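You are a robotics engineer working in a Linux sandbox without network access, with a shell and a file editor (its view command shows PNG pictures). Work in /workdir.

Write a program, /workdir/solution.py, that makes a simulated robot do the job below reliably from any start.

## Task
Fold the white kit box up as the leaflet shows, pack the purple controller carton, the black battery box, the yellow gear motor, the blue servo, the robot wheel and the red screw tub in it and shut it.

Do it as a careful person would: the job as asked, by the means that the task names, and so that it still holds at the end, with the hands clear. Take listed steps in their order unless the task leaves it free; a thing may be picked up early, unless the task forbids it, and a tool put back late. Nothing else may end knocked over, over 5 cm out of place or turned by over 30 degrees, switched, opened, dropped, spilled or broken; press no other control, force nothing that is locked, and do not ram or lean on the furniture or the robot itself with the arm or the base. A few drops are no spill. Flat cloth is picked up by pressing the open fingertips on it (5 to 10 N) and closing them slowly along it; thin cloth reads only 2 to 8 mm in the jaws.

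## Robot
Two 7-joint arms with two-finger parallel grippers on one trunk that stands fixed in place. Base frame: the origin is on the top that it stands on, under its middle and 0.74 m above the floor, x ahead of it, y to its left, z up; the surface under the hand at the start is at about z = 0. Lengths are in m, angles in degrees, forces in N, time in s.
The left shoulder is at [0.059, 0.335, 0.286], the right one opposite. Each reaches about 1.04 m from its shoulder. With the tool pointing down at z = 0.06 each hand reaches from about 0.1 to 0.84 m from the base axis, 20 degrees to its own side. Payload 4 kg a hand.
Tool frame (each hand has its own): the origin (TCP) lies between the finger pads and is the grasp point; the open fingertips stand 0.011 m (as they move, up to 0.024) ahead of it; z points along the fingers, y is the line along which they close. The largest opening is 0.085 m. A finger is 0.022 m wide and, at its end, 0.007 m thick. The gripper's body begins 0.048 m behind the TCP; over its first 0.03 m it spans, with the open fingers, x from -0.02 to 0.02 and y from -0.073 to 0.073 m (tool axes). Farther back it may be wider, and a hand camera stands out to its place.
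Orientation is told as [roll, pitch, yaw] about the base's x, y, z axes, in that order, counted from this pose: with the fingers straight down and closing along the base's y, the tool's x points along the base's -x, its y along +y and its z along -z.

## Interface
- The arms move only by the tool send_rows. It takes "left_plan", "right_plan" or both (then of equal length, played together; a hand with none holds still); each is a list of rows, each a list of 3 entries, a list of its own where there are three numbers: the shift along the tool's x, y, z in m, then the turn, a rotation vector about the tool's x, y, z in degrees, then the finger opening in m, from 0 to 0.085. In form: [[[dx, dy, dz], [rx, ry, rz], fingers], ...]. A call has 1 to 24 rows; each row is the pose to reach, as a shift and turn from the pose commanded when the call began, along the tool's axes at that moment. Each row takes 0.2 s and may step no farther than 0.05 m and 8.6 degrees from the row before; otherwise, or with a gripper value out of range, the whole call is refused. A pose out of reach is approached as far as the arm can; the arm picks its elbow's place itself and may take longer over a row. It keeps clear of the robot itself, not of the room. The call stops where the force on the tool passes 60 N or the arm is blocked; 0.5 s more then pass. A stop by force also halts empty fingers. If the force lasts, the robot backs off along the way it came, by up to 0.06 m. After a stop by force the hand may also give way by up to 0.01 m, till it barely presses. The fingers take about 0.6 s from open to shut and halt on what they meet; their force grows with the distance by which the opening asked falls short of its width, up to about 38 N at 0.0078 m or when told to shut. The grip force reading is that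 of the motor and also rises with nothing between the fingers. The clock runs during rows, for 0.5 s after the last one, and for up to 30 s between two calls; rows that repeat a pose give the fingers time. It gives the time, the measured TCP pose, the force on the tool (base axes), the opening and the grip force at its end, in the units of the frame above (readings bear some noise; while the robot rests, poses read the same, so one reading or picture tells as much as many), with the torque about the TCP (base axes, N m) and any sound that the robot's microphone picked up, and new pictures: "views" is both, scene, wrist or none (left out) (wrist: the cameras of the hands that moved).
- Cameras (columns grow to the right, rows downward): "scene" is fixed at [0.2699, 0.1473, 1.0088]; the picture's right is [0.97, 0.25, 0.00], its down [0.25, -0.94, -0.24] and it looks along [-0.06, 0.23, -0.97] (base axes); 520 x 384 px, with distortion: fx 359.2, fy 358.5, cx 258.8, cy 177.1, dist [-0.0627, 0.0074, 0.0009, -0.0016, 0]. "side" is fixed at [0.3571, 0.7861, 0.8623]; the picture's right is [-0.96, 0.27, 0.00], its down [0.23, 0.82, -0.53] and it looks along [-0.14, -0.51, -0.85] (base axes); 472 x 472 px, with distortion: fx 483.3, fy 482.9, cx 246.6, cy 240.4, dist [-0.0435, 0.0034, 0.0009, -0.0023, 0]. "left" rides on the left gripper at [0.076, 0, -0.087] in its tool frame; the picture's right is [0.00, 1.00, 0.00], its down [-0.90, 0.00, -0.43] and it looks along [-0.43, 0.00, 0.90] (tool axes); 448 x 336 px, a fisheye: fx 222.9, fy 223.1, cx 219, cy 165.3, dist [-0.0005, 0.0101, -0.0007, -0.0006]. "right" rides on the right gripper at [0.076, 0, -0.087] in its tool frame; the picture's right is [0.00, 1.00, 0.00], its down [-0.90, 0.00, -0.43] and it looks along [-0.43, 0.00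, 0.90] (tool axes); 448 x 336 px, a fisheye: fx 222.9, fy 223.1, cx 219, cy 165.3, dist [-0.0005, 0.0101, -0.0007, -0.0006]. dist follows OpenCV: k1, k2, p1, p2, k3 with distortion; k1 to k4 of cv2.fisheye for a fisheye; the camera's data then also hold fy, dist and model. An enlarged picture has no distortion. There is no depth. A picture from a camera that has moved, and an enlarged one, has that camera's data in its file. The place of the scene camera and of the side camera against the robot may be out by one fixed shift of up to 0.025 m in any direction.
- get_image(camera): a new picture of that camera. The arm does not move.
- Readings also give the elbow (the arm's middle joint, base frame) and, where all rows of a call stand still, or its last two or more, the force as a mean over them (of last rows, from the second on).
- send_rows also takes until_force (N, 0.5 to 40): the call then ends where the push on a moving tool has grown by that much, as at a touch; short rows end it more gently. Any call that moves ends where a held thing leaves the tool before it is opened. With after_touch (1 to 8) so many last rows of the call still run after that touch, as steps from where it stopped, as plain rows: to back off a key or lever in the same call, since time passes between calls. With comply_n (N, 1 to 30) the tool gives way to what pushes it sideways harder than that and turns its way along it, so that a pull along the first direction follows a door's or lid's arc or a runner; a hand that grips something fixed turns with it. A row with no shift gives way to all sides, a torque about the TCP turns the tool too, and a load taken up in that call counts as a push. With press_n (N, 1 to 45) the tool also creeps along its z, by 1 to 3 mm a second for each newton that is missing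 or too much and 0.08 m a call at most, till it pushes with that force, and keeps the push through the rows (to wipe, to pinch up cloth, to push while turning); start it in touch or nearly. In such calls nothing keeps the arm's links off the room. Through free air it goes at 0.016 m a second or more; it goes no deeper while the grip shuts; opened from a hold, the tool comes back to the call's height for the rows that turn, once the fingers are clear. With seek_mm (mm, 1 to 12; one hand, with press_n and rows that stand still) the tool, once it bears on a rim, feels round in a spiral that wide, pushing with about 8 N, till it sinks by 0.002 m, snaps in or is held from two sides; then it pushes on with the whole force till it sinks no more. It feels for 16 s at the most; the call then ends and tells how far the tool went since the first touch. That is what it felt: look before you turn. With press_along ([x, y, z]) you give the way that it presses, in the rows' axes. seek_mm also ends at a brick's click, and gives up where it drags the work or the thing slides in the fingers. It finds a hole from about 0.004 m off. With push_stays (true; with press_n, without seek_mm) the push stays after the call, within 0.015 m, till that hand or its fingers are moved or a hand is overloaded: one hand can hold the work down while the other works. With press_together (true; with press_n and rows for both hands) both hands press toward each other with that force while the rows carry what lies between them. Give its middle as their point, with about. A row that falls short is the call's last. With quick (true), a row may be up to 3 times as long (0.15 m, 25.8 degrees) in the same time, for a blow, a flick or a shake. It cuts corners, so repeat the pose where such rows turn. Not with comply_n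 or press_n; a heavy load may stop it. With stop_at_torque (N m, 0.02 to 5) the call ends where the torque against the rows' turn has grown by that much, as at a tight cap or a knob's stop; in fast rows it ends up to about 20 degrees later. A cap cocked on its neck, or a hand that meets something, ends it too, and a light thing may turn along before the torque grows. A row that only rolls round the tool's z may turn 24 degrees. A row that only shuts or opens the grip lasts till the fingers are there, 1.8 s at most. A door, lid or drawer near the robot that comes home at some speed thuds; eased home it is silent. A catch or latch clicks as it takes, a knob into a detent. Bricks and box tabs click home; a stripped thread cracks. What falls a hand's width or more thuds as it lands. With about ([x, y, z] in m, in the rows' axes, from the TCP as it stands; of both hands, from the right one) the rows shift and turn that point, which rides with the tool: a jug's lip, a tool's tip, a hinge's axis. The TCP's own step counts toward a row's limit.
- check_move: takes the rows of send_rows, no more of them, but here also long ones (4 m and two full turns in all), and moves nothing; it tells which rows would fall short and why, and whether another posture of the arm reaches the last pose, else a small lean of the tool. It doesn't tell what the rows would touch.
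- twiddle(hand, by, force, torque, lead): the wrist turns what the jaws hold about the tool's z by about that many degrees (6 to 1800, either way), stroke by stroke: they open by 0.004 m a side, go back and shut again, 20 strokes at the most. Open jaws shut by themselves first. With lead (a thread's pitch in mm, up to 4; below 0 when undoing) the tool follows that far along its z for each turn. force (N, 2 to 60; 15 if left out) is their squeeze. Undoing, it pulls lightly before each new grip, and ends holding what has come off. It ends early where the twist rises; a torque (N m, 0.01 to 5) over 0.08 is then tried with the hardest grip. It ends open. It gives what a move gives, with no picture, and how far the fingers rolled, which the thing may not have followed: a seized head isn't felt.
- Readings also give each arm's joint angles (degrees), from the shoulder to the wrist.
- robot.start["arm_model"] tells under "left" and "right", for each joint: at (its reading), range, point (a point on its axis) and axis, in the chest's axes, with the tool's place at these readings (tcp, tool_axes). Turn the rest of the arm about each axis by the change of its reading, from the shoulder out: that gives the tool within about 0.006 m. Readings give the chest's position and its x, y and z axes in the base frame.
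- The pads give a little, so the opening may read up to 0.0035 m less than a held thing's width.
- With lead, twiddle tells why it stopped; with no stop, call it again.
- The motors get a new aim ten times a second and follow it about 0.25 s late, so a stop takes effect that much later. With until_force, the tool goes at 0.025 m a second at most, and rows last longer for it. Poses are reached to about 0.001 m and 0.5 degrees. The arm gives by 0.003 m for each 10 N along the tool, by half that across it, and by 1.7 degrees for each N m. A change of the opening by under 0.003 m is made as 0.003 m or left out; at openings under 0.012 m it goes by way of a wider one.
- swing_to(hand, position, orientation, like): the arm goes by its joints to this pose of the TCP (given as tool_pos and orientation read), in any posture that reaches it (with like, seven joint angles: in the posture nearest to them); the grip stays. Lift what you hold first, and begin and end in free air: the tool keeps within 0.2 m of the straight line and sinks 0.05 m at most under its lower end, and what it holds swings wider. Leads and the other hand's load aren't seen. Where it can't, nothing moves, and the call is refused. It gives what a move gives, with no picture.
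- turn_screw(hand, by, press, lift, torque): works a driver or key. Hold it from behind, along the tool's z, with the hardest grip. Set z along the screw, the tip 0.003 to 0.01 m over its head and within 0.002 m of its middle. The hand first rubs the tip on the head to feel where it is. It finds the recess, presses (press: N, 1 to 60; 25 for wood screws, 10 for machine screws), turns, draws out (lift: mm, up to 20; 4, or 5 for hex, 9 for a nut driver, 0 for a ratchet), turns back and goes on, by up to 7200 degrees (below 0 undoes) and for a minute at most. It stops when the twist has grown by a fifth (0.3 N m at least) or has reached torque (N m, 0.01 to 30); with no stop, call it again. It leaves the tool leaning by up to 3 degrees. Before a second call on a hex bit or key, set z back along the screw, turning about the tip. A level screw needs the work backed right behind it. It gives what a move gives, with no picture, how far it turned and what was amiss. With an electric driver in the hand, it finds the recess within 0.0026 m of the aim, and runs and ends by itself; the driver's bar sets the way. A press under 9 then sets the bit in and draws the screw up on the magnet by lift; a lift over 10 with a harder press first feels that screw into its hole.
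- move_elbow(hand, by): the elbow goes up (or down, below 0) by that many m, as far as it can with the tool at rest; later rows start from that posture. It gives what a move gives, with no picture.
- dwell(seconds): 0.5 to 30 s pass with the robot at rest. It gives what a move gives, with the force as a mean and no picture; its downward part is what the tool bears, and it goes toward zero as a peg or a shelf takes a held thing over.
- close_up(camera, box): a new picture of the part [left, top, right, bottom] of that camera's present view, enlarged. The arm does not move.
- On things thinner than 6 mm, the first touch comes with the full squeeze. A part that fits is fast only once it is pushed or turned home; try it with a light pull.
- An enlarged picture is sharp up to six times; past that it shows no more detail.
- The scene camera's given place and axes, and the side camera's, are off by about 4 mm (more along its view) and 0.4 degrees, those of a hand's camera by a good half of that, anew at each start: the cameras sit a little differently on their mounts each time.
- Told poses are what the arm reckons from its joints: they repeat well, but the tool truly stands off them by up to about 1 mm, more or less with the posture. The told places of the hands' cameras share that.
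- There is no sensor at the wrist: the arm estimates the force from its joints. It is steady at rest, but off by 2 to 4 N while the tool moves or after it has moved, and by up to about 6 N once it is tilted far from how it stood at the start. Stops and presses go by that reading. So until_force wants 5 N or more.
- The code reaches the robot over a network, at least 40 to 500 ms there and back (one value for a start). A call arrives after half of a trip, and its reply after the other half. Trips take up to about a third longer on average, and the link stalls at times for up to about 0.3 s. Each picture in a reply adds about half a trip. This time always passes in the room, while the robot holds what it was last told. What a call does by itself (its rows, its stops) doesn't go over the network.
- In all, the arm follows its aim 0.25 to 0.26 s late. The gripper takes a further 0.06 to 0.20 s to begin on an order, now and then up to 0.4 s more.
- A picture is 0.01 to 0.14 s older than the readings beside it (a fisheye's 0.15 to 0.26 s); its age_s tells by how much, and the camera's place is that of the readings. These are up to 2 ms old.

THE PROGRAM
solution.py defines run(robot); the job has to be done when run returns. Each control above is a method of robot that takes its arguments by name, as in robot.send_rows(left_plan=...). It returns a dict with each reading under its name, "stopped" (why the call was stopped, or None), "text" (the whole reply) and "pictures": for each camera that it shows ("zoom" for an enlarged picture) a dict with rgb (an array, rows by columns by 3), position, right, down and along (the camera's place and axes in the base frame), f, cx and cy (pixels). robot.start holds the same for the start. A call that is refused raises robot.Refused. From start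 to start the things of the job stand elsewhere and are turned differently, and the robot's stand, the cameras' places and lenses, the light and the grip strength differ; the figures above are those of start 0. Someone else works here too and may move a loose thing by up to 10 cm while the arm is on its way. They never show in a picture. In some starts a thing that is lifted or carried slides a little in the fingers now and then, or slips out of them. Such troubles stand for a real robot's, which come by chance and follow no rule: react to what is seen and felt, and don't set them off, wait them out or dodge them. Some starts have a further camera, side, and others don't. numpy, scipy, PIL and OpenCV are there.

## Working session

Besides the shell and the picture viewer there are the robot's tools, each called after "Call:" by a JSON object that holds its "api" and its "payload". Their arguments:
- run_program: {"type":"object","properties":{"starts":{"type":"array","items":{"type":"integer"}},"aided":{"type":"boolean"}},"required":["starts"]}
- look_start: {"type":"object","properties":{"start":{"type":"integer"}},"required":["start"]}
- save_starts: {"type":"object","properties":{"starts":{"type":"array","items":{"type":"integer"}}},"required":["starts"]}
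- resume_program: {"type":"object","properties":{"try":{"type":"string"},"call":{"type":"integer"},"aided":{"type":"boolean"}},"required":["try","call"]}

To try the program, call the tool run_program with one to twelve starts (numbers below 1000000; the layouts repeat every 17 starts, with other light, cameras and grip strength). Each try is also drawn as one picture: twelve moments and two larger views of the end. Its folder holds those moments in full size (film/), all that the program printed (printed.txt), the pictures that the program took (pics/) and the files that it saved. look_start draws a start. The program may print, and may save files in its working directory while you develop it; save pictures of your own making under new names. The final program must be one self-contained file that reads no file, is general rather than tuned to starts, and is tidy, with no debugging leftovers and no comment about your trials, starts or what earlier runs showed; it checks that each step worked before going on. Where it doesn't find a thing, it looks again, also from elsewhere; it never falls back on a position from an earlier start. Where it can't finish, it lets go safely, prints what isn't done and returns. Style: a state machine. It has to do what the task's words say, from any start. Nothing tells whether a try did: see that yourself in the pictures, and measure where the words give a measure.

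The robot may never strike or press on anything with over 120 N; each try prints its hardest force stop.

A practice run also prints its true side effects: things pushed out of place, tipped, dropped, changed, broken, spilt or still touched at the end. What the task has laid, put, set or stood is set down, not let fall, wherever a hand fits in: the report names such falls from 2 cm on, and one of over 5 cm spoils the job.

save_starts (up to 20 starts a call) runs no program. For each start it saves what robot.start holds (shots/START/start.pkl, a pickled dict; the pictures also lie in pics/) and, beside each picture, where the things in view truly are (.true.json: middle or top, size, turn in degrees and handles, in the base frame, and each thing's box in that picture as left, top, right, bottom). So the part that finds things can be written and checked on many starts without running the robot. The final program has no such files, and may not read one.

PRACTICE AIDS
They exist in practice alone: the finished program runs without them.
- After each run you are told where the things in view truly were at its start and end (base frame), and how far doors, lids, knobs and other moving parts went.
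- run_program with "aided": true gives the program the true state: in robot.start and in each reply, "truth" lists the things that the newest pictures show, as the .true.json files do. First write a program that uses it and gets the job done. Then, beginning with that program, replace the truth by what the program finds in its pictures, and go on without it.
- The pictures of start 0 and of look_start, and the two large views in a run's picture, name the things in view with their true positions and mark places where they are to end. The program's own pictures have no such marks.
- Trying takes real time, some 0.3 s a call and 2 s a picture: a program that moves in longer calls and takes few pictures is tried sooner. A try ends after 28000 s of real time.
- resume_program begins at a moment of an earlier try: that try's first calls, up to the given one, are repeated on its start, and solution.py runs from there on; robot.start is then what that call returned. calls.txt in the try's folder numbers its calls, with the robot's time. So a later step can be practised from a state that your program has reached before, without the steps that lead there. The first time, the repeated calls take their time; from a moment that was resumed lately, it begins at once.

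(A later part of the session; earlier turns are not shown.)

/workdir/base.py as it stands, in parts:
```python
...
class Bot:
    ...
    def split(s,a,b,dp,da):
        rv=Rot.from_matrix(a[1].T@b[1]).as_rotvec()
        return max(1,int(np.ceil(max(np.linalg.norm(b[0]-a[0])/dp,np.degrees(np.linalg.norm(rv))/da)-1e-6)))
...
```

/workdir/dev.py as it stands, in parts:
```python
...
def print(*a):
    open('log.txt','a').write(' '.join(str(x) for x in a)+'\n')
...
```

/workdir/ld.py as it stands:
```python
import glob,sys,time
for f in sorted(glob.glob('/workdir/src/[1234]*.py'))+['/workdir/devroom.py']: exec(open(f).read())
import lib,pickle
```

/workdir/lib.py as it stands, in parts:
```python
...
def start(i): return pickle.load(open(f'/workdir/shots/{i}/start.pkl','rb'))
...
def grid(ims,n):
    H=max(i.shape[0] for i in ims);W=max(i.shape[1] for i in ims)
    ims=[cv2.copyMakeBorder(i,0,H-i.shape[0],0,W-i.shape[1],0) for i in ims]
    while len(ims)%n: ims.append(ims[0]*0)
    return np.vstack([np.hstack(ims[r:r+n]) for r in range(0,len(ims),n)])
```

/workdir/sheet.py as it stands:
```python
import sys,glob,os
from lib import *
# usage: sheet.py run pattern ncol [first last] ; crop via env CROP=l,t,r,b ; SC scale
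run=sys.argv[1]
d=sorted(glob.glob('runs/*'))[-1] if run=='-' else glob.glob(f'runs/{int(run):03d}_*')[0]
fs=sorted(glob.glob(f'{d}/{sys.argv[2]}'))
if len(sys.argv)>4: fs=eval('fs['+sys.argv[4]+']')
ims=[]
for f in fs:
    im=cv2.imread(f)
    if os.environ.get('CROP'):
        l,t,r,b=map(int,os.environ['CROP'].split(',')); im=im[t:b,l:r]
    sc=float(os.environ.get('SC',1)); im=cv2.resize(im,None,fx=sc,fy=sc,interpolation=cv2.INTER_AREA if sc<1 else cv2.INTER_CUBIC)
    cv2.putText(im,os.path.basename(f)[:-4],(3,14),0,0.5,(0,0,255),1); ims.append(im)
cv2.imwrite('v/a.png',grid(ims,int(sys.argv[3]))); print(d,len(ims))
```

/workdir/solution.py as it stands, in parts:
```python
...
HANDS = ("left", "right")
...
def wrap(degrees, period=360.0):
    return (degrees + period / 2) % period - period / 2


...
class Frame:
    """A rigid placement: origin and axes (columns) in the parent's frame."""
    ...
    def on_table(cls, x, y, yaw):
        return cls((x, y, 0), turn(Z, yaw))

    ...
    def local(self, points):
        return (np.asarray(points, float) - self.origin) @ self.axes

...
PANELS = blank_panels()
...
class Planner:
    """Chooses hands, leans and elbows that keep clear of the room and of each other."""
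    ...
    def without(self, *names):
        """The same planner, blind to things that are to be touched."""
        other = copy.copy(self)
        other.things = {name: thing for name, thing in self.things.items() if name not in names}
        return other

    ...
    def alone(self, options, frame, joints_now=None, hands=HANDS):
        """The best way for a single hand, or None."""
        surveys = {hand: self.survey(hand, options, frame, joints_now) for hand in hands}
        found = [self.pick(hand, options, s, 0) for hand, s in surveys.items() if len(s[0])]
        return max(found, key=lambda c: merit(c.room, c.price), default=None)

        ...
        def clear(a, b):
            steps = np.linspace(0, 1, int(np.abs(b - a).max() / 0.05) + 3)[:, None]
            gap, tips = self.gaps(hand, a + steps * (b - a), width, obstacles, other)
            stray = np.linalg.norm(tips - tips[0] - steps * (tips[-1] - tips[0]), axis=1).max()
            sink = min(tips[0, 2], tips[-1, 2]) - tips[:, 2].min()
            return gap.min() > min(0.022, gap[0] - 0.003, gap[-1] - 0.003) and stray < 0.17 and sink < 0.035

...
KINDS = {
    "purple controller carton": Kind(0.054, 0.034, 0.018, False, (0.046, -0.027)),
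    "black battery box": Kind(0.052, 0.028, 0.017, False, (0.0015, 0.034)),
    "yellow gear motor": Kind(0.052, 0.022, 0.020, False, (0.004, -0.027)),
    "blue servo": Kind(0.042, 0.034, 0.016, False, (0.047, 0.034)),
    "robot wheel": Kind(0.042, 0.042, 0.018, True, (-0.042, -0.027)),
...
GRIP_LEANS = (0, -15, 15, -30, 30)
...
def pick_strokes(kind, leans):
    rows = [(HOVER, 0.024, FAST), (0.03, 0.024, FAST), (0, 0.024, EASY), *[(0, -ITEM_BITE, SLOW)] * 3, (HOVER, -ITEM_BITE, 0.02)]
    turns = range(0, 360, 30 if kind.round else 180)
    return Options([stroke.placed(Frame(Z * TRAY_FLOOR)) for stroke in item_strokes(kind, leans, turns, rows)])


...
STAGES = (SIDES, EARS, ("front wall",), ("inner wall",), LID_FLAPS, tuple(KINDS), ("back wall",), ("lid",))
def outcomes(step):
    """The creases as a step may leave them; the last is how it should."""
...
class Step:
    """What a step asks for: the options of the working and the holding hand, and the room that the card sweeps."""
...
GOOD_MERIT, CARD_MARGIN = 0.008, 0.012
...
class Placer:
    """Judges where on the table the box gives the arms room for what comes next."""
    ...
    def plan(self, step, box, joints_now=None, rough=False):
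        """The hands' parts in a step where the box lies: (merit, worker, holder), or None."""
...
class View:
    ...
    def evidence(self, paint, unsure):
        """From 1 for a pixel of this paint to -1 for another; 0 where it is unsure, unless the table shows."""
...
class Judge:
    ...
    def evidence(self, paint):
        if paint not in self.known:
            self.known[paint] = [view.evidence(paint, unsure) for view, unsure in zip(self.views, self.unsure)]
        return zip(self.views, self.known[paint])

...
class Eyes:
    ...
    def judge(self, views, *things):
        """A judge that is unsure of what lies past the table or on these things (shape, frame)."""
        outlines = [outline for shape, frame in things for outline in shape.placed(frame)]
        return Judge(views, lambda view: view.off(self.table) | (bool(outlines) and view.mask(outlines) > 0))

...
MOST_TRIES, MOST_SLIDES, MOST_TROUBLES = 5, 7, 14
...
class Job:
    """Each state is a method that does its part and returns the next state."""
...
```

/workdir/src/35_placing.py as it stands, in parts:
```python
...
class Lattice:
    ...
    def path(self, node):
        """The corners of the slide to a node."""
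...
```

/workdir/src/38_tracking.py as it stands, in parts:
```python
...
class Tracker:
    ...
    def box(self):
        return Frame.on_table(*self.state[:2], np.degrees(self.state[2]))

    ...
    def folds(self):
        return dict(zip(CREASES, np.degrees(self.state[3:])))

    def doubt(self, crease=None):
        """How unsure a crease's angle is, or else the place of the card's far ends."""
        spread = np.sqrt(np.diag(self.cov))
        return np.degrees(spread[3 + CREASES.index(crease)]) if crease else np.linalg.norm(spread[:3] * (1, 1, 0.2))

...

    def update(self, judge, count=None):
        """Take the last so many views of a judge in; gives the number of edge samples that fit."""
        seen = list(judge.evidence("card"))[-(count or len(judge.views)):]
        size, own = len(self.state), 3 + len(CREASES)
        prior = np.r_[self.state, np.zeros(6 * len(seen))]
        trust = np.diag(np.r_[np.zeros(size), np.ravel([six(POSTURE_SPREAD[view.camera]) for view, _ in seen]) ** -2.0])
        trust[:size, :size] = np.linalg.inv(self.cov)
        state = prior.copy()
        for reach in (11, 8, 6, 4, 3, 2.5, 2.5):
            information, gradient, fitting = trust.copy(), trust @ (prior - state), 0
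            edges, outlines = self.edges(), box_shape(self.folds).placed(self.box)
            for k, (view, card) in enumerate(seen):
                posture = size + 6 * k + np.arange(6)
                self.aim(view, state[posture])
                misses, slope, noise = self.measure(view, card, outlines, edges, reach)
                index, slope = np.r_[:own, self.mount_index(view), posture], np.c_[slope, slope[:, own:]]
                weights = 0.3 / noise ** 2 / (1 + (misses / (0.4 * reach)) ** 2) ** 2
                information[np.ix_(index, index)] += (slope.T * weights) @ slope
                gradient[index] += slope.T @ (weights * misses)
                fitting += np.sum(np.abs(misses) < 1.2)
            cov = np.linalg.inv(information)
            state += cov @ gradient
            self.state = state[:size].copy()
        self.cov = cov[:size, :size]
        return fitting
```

```bash
cd /workdir && sed -n 34,64p runs/041_start10/log.txt | cut -c1-200; python3 - <<'P'
import cv2,numpy as np
d='runs/041_start10/pics/'
ims=[cv2.resize(cv2.imread(d+f+'.png'),(520,390)) for f in ['190_left','192_scene','207_left','209_scene','224_left','226_scene']]
cv2.imwrite('v/a.png',np.vstack([np.hstack(ims[0::2]),np.hstack(ims[1::2])]))
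P
```

```text
     leriscsi seen box 278,388,-93 d1.0 err 0.6,-0.8,-0.3 rbe=88/94
   -> OK rbe=88/94 pinch 0.0076 votes [-620 -494 -437 -361 -273 -360    0]
FOLD left front ear t=225 call=111 pic=55 left m13 z[ 0.  -0.5 -0.9]
     lerisc seen box 278,388,-93 d0.9 err 0.6,-0.9,-0.4 rbe=88/94
     le seen box 277,388,-93 d1.3 err 0.2,-1.0,-0.4 rbe=88/94
CHECK left front ear t=255 call=124 pic=59 
     leriscsi seen box 285,399,-96 d1.1 err -3.4,-1.1,1.0 ls=81/69 lfe=52/79 rbe=87/94
     lescsi seen box 285,399,-96 d0.9 err -3.0,-0.7,0.9 lfe=52/79 rbe=87/94
     lescsi seen box 285,398,-96 d0.8 err -2.8,-0.5,0.8 lfe=62/79 rbe=87/94
     riscsi seen box 285,398,-96 d0.8 err -2.7,-0.6,0.8 rbe=87/94
   -> OK lfe=79/79 rbe=87/94 pinch 0.0032 votes [-2820 -2405 -1649  -734   -90  -245     0]
SLIDE right front ear t=273 call=143 pic=72 
     move ('left', {'wall': 'left side'}, 23, array([0.204, 0.458]), -176)
     lesc seen box 285,398,-96 d0.7 err -2.2,-0.9,0.6 
     lesc seen box 203,456,-176 d1.0 err 0.9,0.2,-0.1 ls=71/88
   cpu slide 10
FOLD right front ear t=305 call=154 pic=76 left m18 z[ 0.   0.5 -0.9]
     lerisc seen box 203,457,-176 d0.7 err 0.8,-0.3,-0.2 ls=72/88
     le seen box 203,457,-176 d1.0 err 1.0,0.3,-0.3 ls=72/88
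CHECK right front ear t=350 call=167 pic=80 
     leriscsi seen box 204,457,-176 d0.7 err 1.0,0.6,-0.3 rfe=88/102
   -> OK rfe=88/102 pinch 0.0065 votes [-4586 -3932 -2431  -658  -376  -269     0]
FOLD front wall t=350 call=171 pic=84 left m17 z[ 0.2  0.  -1. ]
     lerisc seen box 204,458,-176 d0.6 err 0.8,-0.1,-0.3 
     le seen box 204,459,-176 d1.1 err 0.7,-0.1,-0.4 
CHECK front wall t=379 call=183 pic=88 
     leriscsi seen box 202,459,-176 d0.8 err 3.2,-2.2,0.7 wt=31/11 iw=8/17
   -> OK fw=42/48 wt=31/11 iw=8/17 pinch None votes [-21126 -20301 -16776  -5974      0]
FOLD inner wall t=379 call=187 pic=92 left m16 z[ 0.2  0.  -1. ]
     lerisc seen box 203,459,-176 d0.6 err 2.3,-1.6,0.5 fw=42/48 wt=34/11 iw=4/17 ls=82/70 lbe=77/93
     le seen box 203,459,-176 d1.1 err 2.3,-0.3,0.4 wt=36/11 iw=3/17 lbe=77/93
```

View /workdir/v/a.png

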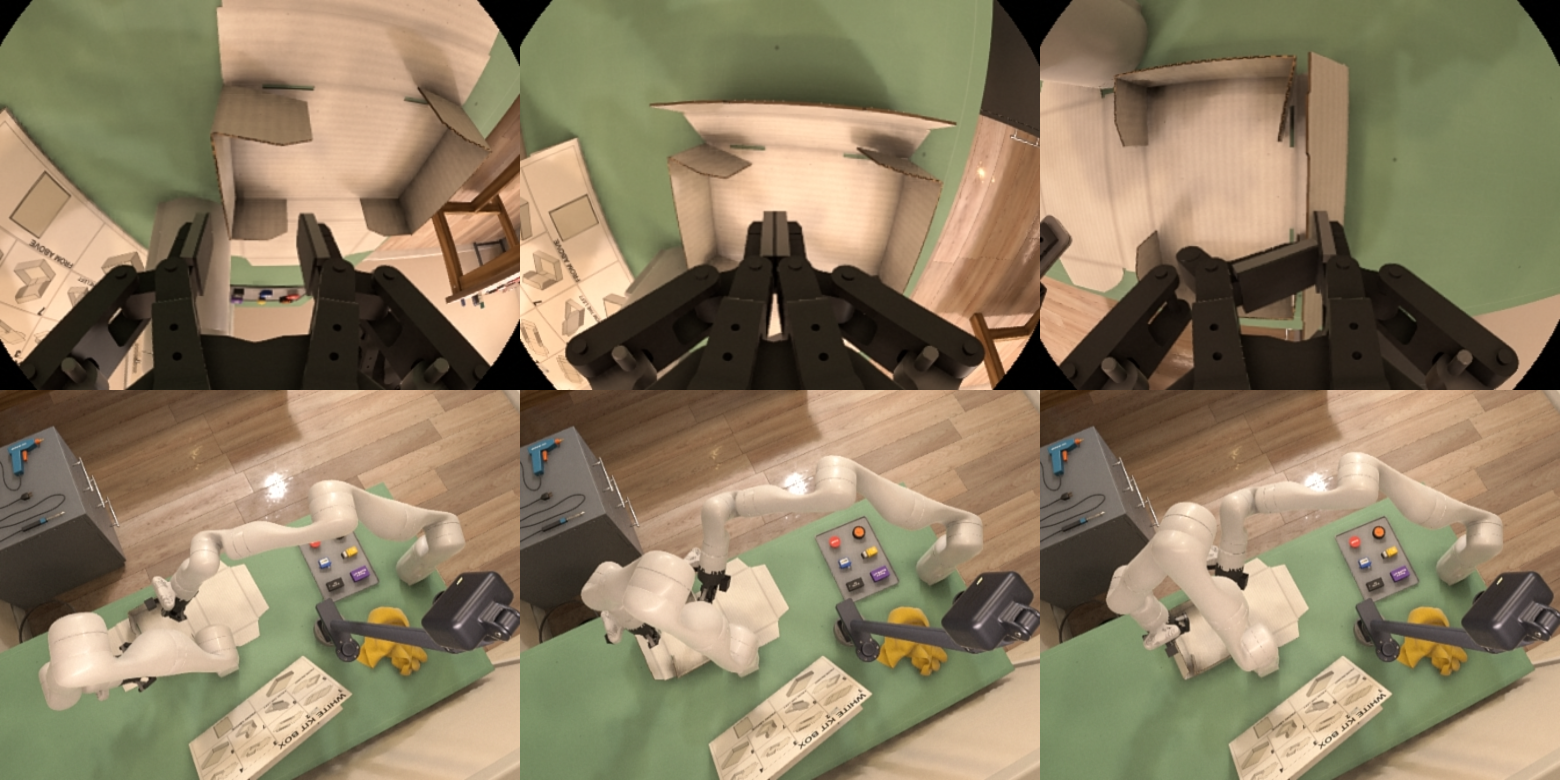

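```bash
cd /workdir && CROP=100,120,350,336 SC=0.9 python3 sheet.py - 'pics/*left.png' 1 >/dev/null; python3 - <<'P'
import cv2,numpy as np,glob,os
from lib import grid
fs=sorted(glob.glob('runs/041_start10/pics/*left.png'))[-14:]
ims=[]
for f in fs:
    im=cv2.imread(f)[130:336,100:350].copy(); cv2.putText(im,os.path.basename(f)[:-4],(3,14),0,0.5,(0,0,255),1); ims.append(im)
cv2.imwrite('v/a.png',grid(ims,5))
P
for d in runs/040* runs/041*; do grep -E "^FOLD|   ->" $d/log.txt | paste - - | sed -E 's/t=[0-9]+ call=[0-9]+ pic=[0-9]+//; s/votes.*//; s/\s+/ /g' | grep -E "ear" | sed "s|^FOLD|${d:9}|"; done; cat t4.py
```

```text
start10 left back ear left m22 z[ 0. 0. -1.] -> OK lbe=88/94 pinch 0.0067 
start10 right back ear right m20 z[-0.2 -0. -1. ] -> OK rbe=88/94 pinch 0.0076 
start10 left front ear left m13 z[ 0. -0.5 -0.9] -> OK lfe=79/79 rbe=87/94 pinch 0.0032 
start10 right front ear left m18 z[ 0. 0.5 -0.9] -> OK rfe=88/102 pinch 0.0065 
start12 left back ear right m23 z[ 0. 0. -1.] -> OK lbe=92/95 pinch 0.0067 
start12 right back ear right m23 z[-0. -0. -1.] -> OK rbe=88/95 pinch 0.0067 
start12 right front ear left m17 z[ 0. 0. -1.] -> OK rfe=88/95 rbe=87/95 pinch 0.0067 
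start12 left front ear right m15 z[-0.2 -0.3 -1. ] -> OK lfe=88/93 rbe=87/94 pinch 0.0092 
start2 right front ear left m24 z[ 0. 0.3 -1. ] -> OK rfe=89/93 pinch 0.0064 
start2 left back ear right m22 z[ 0. 0. -1.] -> OK lbe=88/93 pinch 0.0069 
start2 left front ear left m19 z[ 0. 0. -1.] -> OK lfe=77/94 pinch 0.0069 
start2 right back ear left m9 z[ 0. 0.5 -0.9] -> FAILED rbe=10/12 pinch 0.0069 
start2 right back ear left m11 z[ 0. 0.5 -0.9] -> OK rbe=88/92 pinch 0.0064 
start3 left back ear right m25 z[ 0. -0.3 -1. ] -> OK lbe=98/100 pinch 0.0067 
start3 right front ear left m24 z[ 0. 0.3 -1. ] -> OK rfe=93/94 pinch 0.0064 
start3 left front ear left m14 z[-0.2 0.3 -1. ] -> OK lfe=88/93 pinch 0.0091 
start3 right back ear left m9 z[ 0. 0.5 -0.9] -> OK rbe=87/100 pinch 0.0067 
import os; os.environ['OMP_NUM_THREADS']='1'
exec(open('/workdir/ld.py').read())
pc=None
for i in map(int,sys.argv[1:]):
    st=lib.start(i); T=lib.truth(i); pl=Planner(st); pl.things=room_from_truth(T); b=T['white kit box']; box=Frame.on_table(*b['centre'][:2],b['yaw'])
    pc=pc or Placer(pl); pc.planner=pl; pc.table=table_from_truth(T)
    for n,k in KINDS.items():
        t=T[n]; pc.pickers[n]=[h for h in HANDS if pl.without('tray').alone(pick_strokes(k,GRIP_LEANS),Frame((*t['centre'][:2],0.004),turn(Z,t['yaw'])),None,(h,))]
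    stages=[list(s) for s in STAGES]; folds={}; out=[''.join('-lrb'[('left' in v)+2*('right' in v)] for v in pc.pickers.values())]; t0=time.time(); moves=0
    while stages:
        plans=[(pc.plan(Step(s,folds),box),s) for s in stages[0]]
        plans=[p for p in plans if p[0] and p[0][0]>GOOD_MERIT-0.003*moves]
        if plans:
            p,s=max(plans,key=lambda p:p[0][0]); out.append('%s:%s%d'%(''.join(w[0] for w in s.split()),p[1].hand[0],p[0]*1000))
            stages[0].remove(s); folds.update(folded(s)); stages=[s for s in stages if s]; moves=0; continue
        m=pc.move(box,folds,stages)
        moves+=1
        if m is None or moves>4: out.append('STUCK'); break
        g=m[0][-1]; out.append('[%s%d %d,%d,%d]'%(m[1].hand[0],len(m[0]),*(g.origin[:2]*100),g.yaw)); box=g
    print(i,' '.join(out),round(time.time()-t0),flush=True)
```

View /workdir/v/a.png

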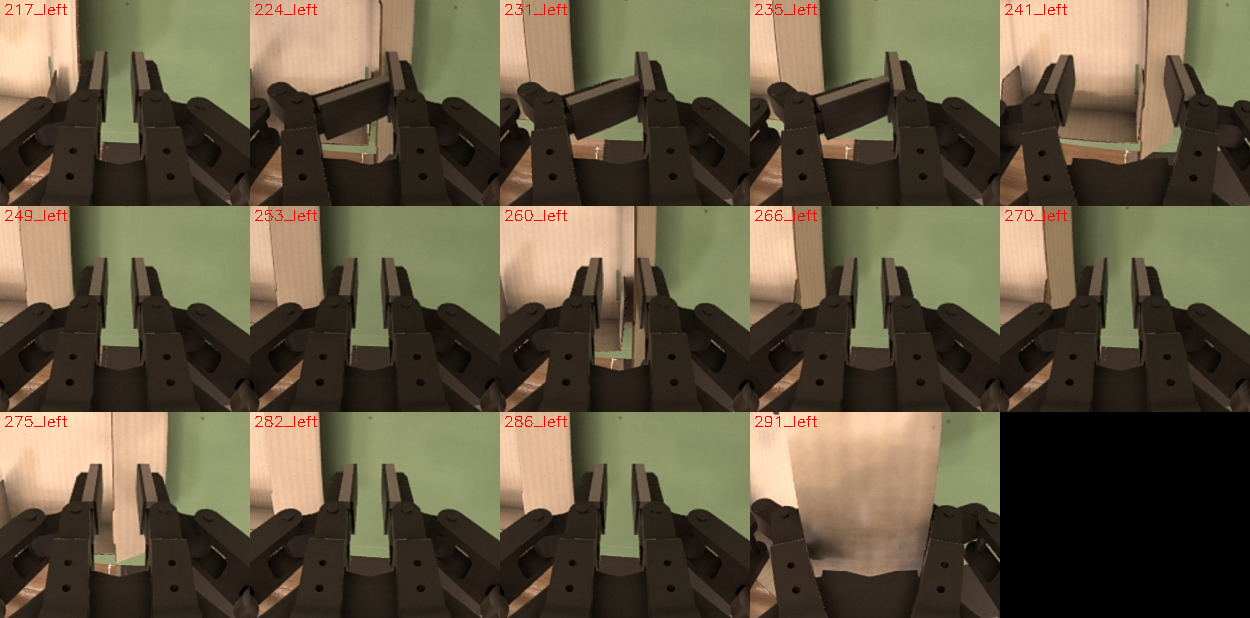

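```bash
cd /workdir && cat devroom.py ld.py
python3 - <<'P'
import pickle
s=pickle.load(open('/workdir/shots/0/start.pkl','rb')); print(s.keys()); 
import json,glob
t=json.load(open(sorted(glob.glob('/workdir/shots/0/*.true.json')+glob.glob('/workdir/shots/0/pics/*.true.json'))[0]))
t=t if isinstance(t,list) else t.get('things',t)
for x in t:
    if 'inner' in x['name'] or 'top' in x['name'] or x['name']=='white kit box' or 'tray' in x['name']: print(x)
P
cat runs/041_start3/printed.txt | head; ls runs/041_start3
```

```text
def room_from_truth(T):
    """dev only: obstacles from the truth"""
    room={}
    t=T.get('box leaflet',{'centre':[-0.2,0.27],'yaw':100}); f=Frame.on_table(*t['centre'][:2],t['yaw'])
    sheet=f@Frame((0,-0.0965,0),turn(X,63))
    room['leaflet']=Block(sheet,vec(-0.21,0,-0.1),vec(0.21,0.297,0.002))
    box=T['white kit box']; odd=box['yaw']<60
    table=Frame.on_table(0,0,-90 if odd else 45)
    its=[T[n]['centre'] for n in T if n.split()[0] in('purple','black','yellow','blue','robot','red') and 'size' in T[n]]
    ys=[T[n]['yaw'] for n in ('purple controller carton','black battery box','yellow gear motor') if n in T]
    c=np.mean(its,0); tr=Frame.on_table(c[0],c[1],np.mean(ys))
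    room['tray']=Block(tr,vec(-0.095,-0.125,0),vec(0.095,0.125,0.024))
    s=table.local(c)[0]
    cl=table(vec(s,-0.2,0)) if not odd else vec(-0.13,-0.15,0)
    room['cloth']=Post(cl[0],cl[1],0.1,0,0.07)
    room['wall']=Block(table,vec(-2,-1.5,-1),vec(2,-0.45 if not odd else -0.42,2))
    return room
def table_from_truth(T):
    if T['white kit box']['yaw']<60: return Block(Frame(),vec(-0.42,-0.4,-1),vec(0.37,1.2,1))
    return Block(Frame.on_table(0,0,45),vec(-0.8,-0.45,-1),vec(1.0,0.245,1))
import glob,sys,time
for f in sorted(glob.glob('/workdir/src/[1234]*.py'))+['/workdir/devroom.py']: exec(open(f).read())
import lib,pickle
dict_keys(['stopped', 'text', 'time', 'left_tool_pos', 'left_orientation', 'left_wrist_force', 'left_ft_torque', 'left_width', 'left_gripper_force', 'left_joint angles', 'left_elbow', 'right_tool_pos', 'right_orientation', 'right_wrist_force', 'right_ft_torque', 'right_width', 'right_gripper_force', 'right_joint angles', 'right_elbow', 'chest position', 'chest axes', 'pictures', 'arm_model'])
{'name': 'white kit box', 'centre': [0.23, 0.247, 0.001], 'size': [0.202, 0.149, 0.002], 'yaw': 134.0, 'tilt': 0, 'foot_top_z': [0.0, 0.002], 'box': [22, -46, 142, 95]}
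{'name': 'goods tray', 'centre': [0.413, 0.492, 0.005], 'size': [0.19, 0.25, 0.009], 'yaw': -140.0, 'tilt': 0, 'foot_top_z': [0.0, 0.009], 'box': [114, 22, 278, 175]}
{'name': 'white kit box inner wall', 'centre': [0.345, 0.357, 0.001], 'handles': [[0.358, 0.37, 0.001]], 'moves': 'turns', 'axis': [0.69, -0.72, 0.0], 'pivot': [0.326, 0.339, 0.001], 'now': -0.0, 'shut_open': [90.0, 0.0], 'box': [86, 21, 167, 118]}
{'name': 'white kit box wall top', 'centre': [0.324, 0.337, 0.001], 'moves': 'turns', 'axis': [0.69, -0.72, 0.0], 'pivot': [0.322, 0.336, 0.001], 'now': -0.0, 'shut_open': [90.0, 0.0], 'box': [86, 21, 147, 101]}
calls.txt
film
film.png
log.txt
pics
printed.txt
res.pkl
solution.py
```

```bash
cd /workdir && grep -c refused runs/041_*/log.txt; for s in 3 10 12 2; do wc -l < runs/041_start$s/calls.txt; grep -o "call=[0-9]*" runs/041_start$s/log.txt | tail -1; done; tail -3 runs/041_start12/calls.txt; grep -B1 -A3 refused runs/041_start12/log.txt | head -20; grep -v -E "swing_to|send_rows|get_image" runs/041_start*/calls.txt | head
```

```text
runs/041_start10/log.txt:0
runs/041_start12/log.txt:0
runs/041_start2/log.txt:0
runs/041_start3/log.txt:0
369
call=365
269
call=269
247
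call=247
376
call=376
245 733.5 s get_image
246 734.2 s get_image
247 734.9 s get_image
```

```bash
cd /workdir && cat > dev.py <<'E'


# ======== dev only
import time as _time, traceback as _tb, pickle as _pk, io as _io, zlib as _zl, base64 as _b64
def print(*a):
    open('log.txt','a').write(' '.join(str(x) for x in a)+'\n')
log=print
np.set_printoptions(precision=4,suppress=True,linewidth=200); cv2.setNumThreads(1)
ALIAS={'left lid wing':'left wing','right lid wing':'right wing','lid flap':'tuck flap'}
ab=lambda k:''.join(w[0] for w in k.split())+k[-1]*(k=='lid')
SNAP=None
class _P(_pk.Pickler):
    def persistent_id(s,o): return o.__name__ if isinstance(o,type) and globals().get(o.__name__) is o else None
class _U(_pk.Unpickler):
    def persistent_load(s,n): return globals()[n]
def snap_of(j):
    e=j.eyes; rd={k:v for k,v in j.hands.reading.items() if k not in('pictures','text','truth')}
    d=dict(n=j.robot.n,reading=rd,aim=j.hands.aim,things=j.planner.things,T=j.robot.T,
           eyes={k:v for k,v in vars(e).items() if k not in('robot','hands') and not callable(v) or isinstance(v,Frame)},
           job={k:v for k,v in vars(j).items() if k not in('robot','planner','hands','eyes','placer','plan') and not callable(v)})
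    b=_io.BytesIO(); _P(b).dump(d); return _zl.compress(b.getvalue())
def load_snap(raw): return _U(_io.BytesIO(_zl.decompress(raw))).load()
def restore(spy,d):
    spy.start={**d['reading'],**spy.start,'pictures':dict.fromkeys(d['eyes']['fixed'])}; spy.n=d['n']; spy.T={**d['T'],**spy.T}
    j=Job(spy); vars(j.eyes).update(d['eyes']); vars(j).update(d['job']); j.hands.aim=d['aim']; j.planner.things=d['things']
    j.placer.table,j.placer.tray=j.eyes.table,j.eyes.tray
    return j
class Spy:
    def __init__(s,r): s.r=r; s.start=dict(r.start); s.Refused=r.Refused; s.T={}; s.fresh={}; s.n=0; s.np=0; s.take(r.start)
    def take(s,rep):
        got={ALIAS.get(t['name'].replace('white kit box ',''),t['name'].replace('white kit box ','')):t for t in rep.get('truth') or []}; s.T.update(got); s.fresh.update(got)
    def __getattr__(s,k):
        f=getattr(s.r,k)
        def g(**kw):
            try: rep=f(**kw)
            except s.Refused as e: s.n+=1; log('   refused',k,str(e)[:150]); raise
            s.n+=1
            if k=='get_image': s.np+=1; s.take(rep)
            else: s.fresh={}
            if rep.get('stopped'): log('   stopped',k,rep['stopped'][:200])
            for key in rep:
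                if 'sound' in key or 'heard' in key: log('   sound',rep[key])
            return rep
        return g
def box_err(j):
    r=j.robot; t=r.fresh.get('white kit box'); tr=j.eyes.tracker; out='box %d,%d,%d d%.1f'%(*(tr.box.origin[:2]*1000),tr.box.yaw,tr.doubt()*1000)
    if t: out+=' err %.1f,%.1f,%.1f'%(*((tr.box.origin[:2]-t['centre'][:2])@tr.box.axes[:2,:2]*1000),wrap(tr.box.yaw-t['yaw']))+(' TILT %s'%t['tilt'] if t['tilt']>1 else '')
    return out
def fold_err(j,only=None):
    f=j.eyes.tracker.folds; T=j.robot.fresh
    return ' '.join('%s=%d/%s'%(ab(k),round(f[k]),round(T[k]['now']) if k in T else '?') for k in f if (only and k in only) or (k in T and abs(f[k]-T[k]['now'])>6))
def truth(j,*names,cams=('scene',)):
    for c in cams: j.robot.get_image(camera=c)
    T=j.robot.fresh; t=T.get('white kit box'); b=j.box
    return ' '.join('%s=%s'%(ab(k),round(T[k]['now']) if k in T else '?') for k in names)+(' box %.1f,%.1f,%.1f t%s'%(*(b.local(t['centre'])[:2]*1000),wrap(t['yaw']-b.yaw),t['tilt']) if t else '')
def params(c):
    if not c: return ''
    a=c.stroke.axes[0]; return '%s z%s x%s @%s'%(c.hand[0],a[:,2].round(1)[:2],a[:,0].round(1)[:2],(c.stroke.rows[-1 if c.stroke.rows[-1,5] else 2,:2]*1000).round().astype(int))
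def instrument(j):
    last=[-1]; before={}
    def wrap_state(n):
        f=getattr(j,n)
        def g(*a,**k):
            t0=_time.process_time(); step=j.step
            if n=='choose' and last[0]!=j.robot.n: last[0]=j.robot.n; open('snap_%d.z'%j.robot.n,'wb').write(snap_of(j))
            if n not in('choose',): log('%s %s t=%d call=%d'%(n.upper(),j.step,j.hands.reading['time'],j.robot.n),
                'm%d %s | %s'%(j.plan[0]*1000,params(j.plan[1]),params(j.plan[2])) if n=='fold' else '')
            if n=='check': before.clear(); before.update(j.robot.T)
            r=f(*a,**k); dt=_time.process_time()-t0
            if n=='check':
                T=j.robot.T; own=outcomes(step)[-1]; b,c=before.get('white kit box'),T.get('white kit box')
                side=' '.join('%s:%d>%d'%(ab(k),before[k]['now'],T[k]['now']) for k in PANELS if k in T and k in before and k not in own and abs(T[k]['now']-before[k]['now'])>7)
                log('   ->','OK' if step not in j.todo else 'FAILED',fold_err(j,own),'pinch',j.pinched,'moved %d,%d'%(1000*np.hypot(*np.subtract(c['centre'],b['centre'])[:2]),wrap(c['yaw']-b['yaw'])) if b else '',side,
                    'votes',(j.eyes.votes-j.eyes.votes.max()).round().astype(int))
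            if dt>8: log('   cpu',n,round(dt))
            return r
        setattr(j,n,g)
    for n in 'survey choose slide fold check seek fetch stow count recover give_up'.split(): wrap_state(n)
    fb=j.eyes.follow_box
    def follow_box(views,*a,**k):
        r=fb(views,*a,**k); log('    ',''.join(v.camera[:2] for v in views),r,box_err(j),fold_err(j)); return r
    j.eyes.follow_box=follow_box
    fi=j.eyes.find_item
    def find_item(name,views,*a,**k):
        r=fi(name,views,*a,**k); t=j.robot.fresh.get(name); f=j.eyes.items.get(name)
        log('     item',name.split()[-1],views[0].camera,r,'err %.1f,%.1f,%d'%(*((f.origin[:2]-t['centre'][:2])*1000),wrap(f.yaw-t['yaw'],180)*(not KINDS[name].round)) if r and t else f.origin[:2] if r else t and t['centre'],'TILT %s'%t['tilt'] if t and t['tilt']>3 else ''); return r
    j.eyes.find_item=find_item
    mv=j.placer.move
    def move(*a):
        r=mv(*a); log('     move',r and (r[1].hand,r[1].stroke.note,len(r[0]),r[0][-1].origin[:2].round(3),round(r[0][-1].yaw))); return r
    j.placer.move=move
    RES=[]; up=j.eyes.tracker.__class__.update
    def update(self,judge):
        r=up(self,judge); t=j.robot.fresh.get('white kit box')
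        if t: RES.append((self.box.origin[:2],self.box.yaw,t['centre'],t['yaw'],len(j.todo))); _pk.dump(RES,open('res.pkl','wb'))
        return r
    j.eyes.tracker.__class__.update=update
class Enough(BaseException): pass
def run(robot):
    try:
        j=restore(Spy(robot),load_snap(_b64.b64decode(SNAP))) if SNAP else Job(Spy(robot))
        instrument(j)
        if SNAP: j.survey=j.choose
        dev_hook(j); j.run()
        log('END t=%d'%j.hands.reading['time'])
    except Enough: log('ENOUGH')
    except Exception: log(_tb.format_exc())
def stop_before(j,*names):
    f=j.choose
    def choose():
        if j.todo and set(j.stages()[0])&set(names): raise Enough
        return f()
    j.choose=choose
def dev_hook(j): pass
E
cat > R.sh <<'E'
#!/bin/bash
# ./R.sh 042_start3 187 [eN.py] : build solution.py that resumes from a snapshot
cd /workdir; d=runs/$1; c=$2; shift 2
cat src/[1-5]*.py dev.py "$@" > solution.py; echo "SNAP='$(base64 -w0 $d/snap_$c.z)'" >> solution.py
python3 -c "import ast;ast.parse(open('solution.py').read())"; sed -n "${c}p" $d/calls.txt
E
chmod +x R.sh
cat > ld.py <<'E'
import glob,sys,time
for f in sorted(glob.glob('/workdir/src/[12345]*.py'))+['/workdir/devroom.py']: exec(compile(open(f).read(),f,'exec'))
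_print=print; exec(open('/workdir/dev.py').read()); print=log=_print
import lib,pickle
class NoRobot:
    start={}; Refused=KeyError
def offline(run,call):
    return restore(Spy(NoRobot()),load_snap(open(f'/workdir/runs/{run}/snap_{call}.z','rb').read()))
E
python3 - <<'P'
import re
p='/workdir/src/38_tracking.py'; s=open(p).read()
s=s.replace('''    def update(self, judge, count=None):
        """Take the last so many views of a judge in; gives the number of edge samples that fit."""
        seen = list(judge.evidence("card"))[-(count or len(judge.views)):]''','''    def update(self, judge):
        """Take a judge's views in; gives the number of edge samples that fit."""
        seen = list(judge.evidence("card"))''')
open(p,'w').write(s)
P
cat > t4.py <<'E'
import os; os.environ['OMP_NUM_THREADS']='1'
exec(open('/workdir/ld.py').read())
pc=None
for i in map(int,sys.argv[1:]):
    st=lib.start(i); T=lib.truth(i); pl=Planner(st); b=T['white kit box']; box=Frame.on_table(*b['centre'][:2],b['yaw'])
    R=load_snap(open(f'/workdir/rooms/{i}.z','rb').read()); pl.things=R['things']
    pc=pc or Placer(pl); pc.planner=pl; pc.table=R['table']; pc.tray=R['tray']
    for n,k in KINDS.items():
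        t=T[n]; pc.pickers[n]=[h for h in HANDS if pl.without('tray').alone(pick_strokes(k,GRIP_LEANS),Frame.on_table(*t['centre'][:2],t['yaw']),None,(h,))]
    stages=[list(s) for s in STAGES]; folds={}; out=[''.join('-lrb'[('left' in v)+2*('right' in v)] for v in pc.pickers.values())]; t0=time.time(); moves=0
    while stages:
        plans=[(pc.plan(Step(s,folds),box),s) for s in stages[0]]
        plans=[p for p in plans if p[0] and p[0][0]>GOOD_MERIT-0.003*moves]
        if plans:
            p,s=max(plans,key=lambda p:p[0][0]); z=p[1].stroke.axes[0][2,2]
            if s not in KINDS: out.append('%s:%s%d/%d'%(ab(s),p[1].hand[0],p[0]*1000,np.degrees(np.arccos(-z))+.5))
            stages[0].remove(s); folds.update(outcomes(s)[-1]); stages=[s for s in stages if s]; moves=0; continue
        m=pc.move(box,folds,stages)
        moves+=1
        if moves>MOST_SLIDES: out.append('STUCK'); break
        if m is None: out.append('[none]'); continue
        g=m[0][-1]; out.append('[%s %d,%d,%d]'%(m[1].hand[0],*(g.origin[:2]*100),g.yaw)); box=g
    print(i,' '.join(out),round(time.time()-t0),flush=True)
E
cat v4.py; python3 -c "
import lib
for i in range(17):
    T=lib.truth(i); print(i,[ (n.split()[-1],T[n]['centre'][:2],T[n]['yaw']) for n in ('white kit box','goods tray','box leaflet') if n in T], [n for n in T if 'box' not in n and n.split()[0] not in ('purple','black','yellow','blue','robot','red','goods')])"
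```

```text
import os; os.environ['OMP_NUM_THREADS']='1'
exec(open('/workdir/ld.py').read()); cv2.setNumThreads(1)
def err(f,t,per=360):
    if f is None: return '-'
    if t is None: return '%s'%f.origin[:2]
    return '%d,%d,%d'%(*((f.origin[:2]-t['centre'][:2])*1000).round(),round(wrap(f.yaw-t['yaw'],per)) if per else 0)
class R: pass
for i in map(int,sys.argv[1:]):
    st=lib.start(i); T=lib.truth(i); pl=Planner(st); t0=time.time(); r=R(); r.start=st; E=Eyes(r,Hands(r,pl))
    views=[E.view(c,p) for c,p in st['pictures'].items() if c!='side' or os.environ.get('SIDE')]
    ok=E.find_all(views); t1=time.time(); ob=E.obstacles(views); [E.find_item(n,views,E.tray.origin,0.16) for n in KINDS]; t2=time.time()
    print(i,ok,'tray',err(E.tray,T.get('goods tray'),180),'| leaf',err(E.leaflet,T.get('box leaflet')),'| box',err(E.tracker.box,T['white kit box']),'|',' '.join(err(E.items.get(n),T[n],0 if k.round else 180) for n,k in KINDS.items()),np.diff([t0,t1,t2]).round(1),flush=True)
    g=MAP_GRID+Z*0.003; im=np.full(g.shape,255,np.uint8); im[E.table.distance(g)<0]=(150,200,150); im[table_map(views)]=(100,170,100); im[map_cells(box_shape({}).placed(E.tracker.box))]=230
    for k,(n,o) in enumerate(list(ob.items())+[('s',s) for s in STAND]): im[o.distance(g)<0]={'heaps':(0,0,255),'tray':(90,90,90),'s':(0,0,0)}.get(n,(200,150,100))
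    cv2.imwrite('v/m%02d.png'%i,im[::-1][40:440,100:500])
0 [('box', [0.23, 0.247], 134.0), ('tray', [0.413, 0.492], -140.0), ('leaflet', [0.326, -0.022], -143.0)] []
1 [('box', [0.31, 0.35], 127.0), ('leaflet', [0.548, 0.109], -137.0)] []
2 [('box', [0.327, 0.381], 117.0), ('tray', [0.535, 0.623], -133.0), ('leaflet', [0.534, 0.149], -132.0)] []
3 [('box', [0.293, 0.362], 130.0), ('tray', [0.533, 0.65], -148.0), ('leaflet', [0.509, 0.189], -128.0)] []
4 [('box', [0.298, 0.37], 110.0), ('leaflet', [0.499, 0.135], -122.0)] []
5 [('box', [0.138, 0.11], 126.0), ('tray', [0.307, 0.427], -140.0), ('leaflet', [0.319, -0.067], -143.0)] []
6 [('box', [0.275, 0.306], 146.0), ('tray', [0.457, 0.567], -132.0), ('leaflet', [0.467, 0.069], -138.0)] []
7 [('box', [0.288, 0.365], 143.0), ('tray', [0.528, 0.645], -128.0), ('leaflet', [0.524, 0.168], -137.0)] []
8 [('box', [0.221, 0.224], 140.0), ('tray', [0.388, 0.498], -148.0), ('leaflet', [0.375, -0.018], -135.0)] []
9 [('box', [0.204, 0.225], 144.0), ('tray', [0.393, 0.477], -141.0), ('leaflet', [0.382, 0.031], -125.0)] []
10 [('box', [0.141, 0.177], -12.0), ('tray', [0.193, -0.128], 88.0)] []
11 [('box', [0.219, 0.214], 124.0), ('tray', [0.402, 0.517], -144.0), ('leaflet', [0.381, -0.032], -130.0)] []
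12 [('box', [0.108, 0.122], 124.0), ('tray', [0.32, 0.397], -134.0), ('leaflet', [0.257, -0.102], -146.0)] []
13 [('box', [0.116, 0.126], 113.0), ('tray', [0.328, 0.437], -119.0), ('leaflet', [0.365, -0.054], -135.0)] []
14 [('box', [0.274, 0.33], 124.0), ('tray', [0.462, 0.584], -150.0), ('leaflet', [0.43, 0.055], -137.0)] []
15 [('box', [0.321, 0.37], 144.0), ('tray', [0.539, 0.642], -148.0), ('leaflet', [0.44, 0.11], -129.0)] []
16 [('box', [0.209, 0.176], 139.0), ('tray', [0.392, 0.49], -146.0), ('leaflet', [0.384, -0.043], -135.0)] []
```

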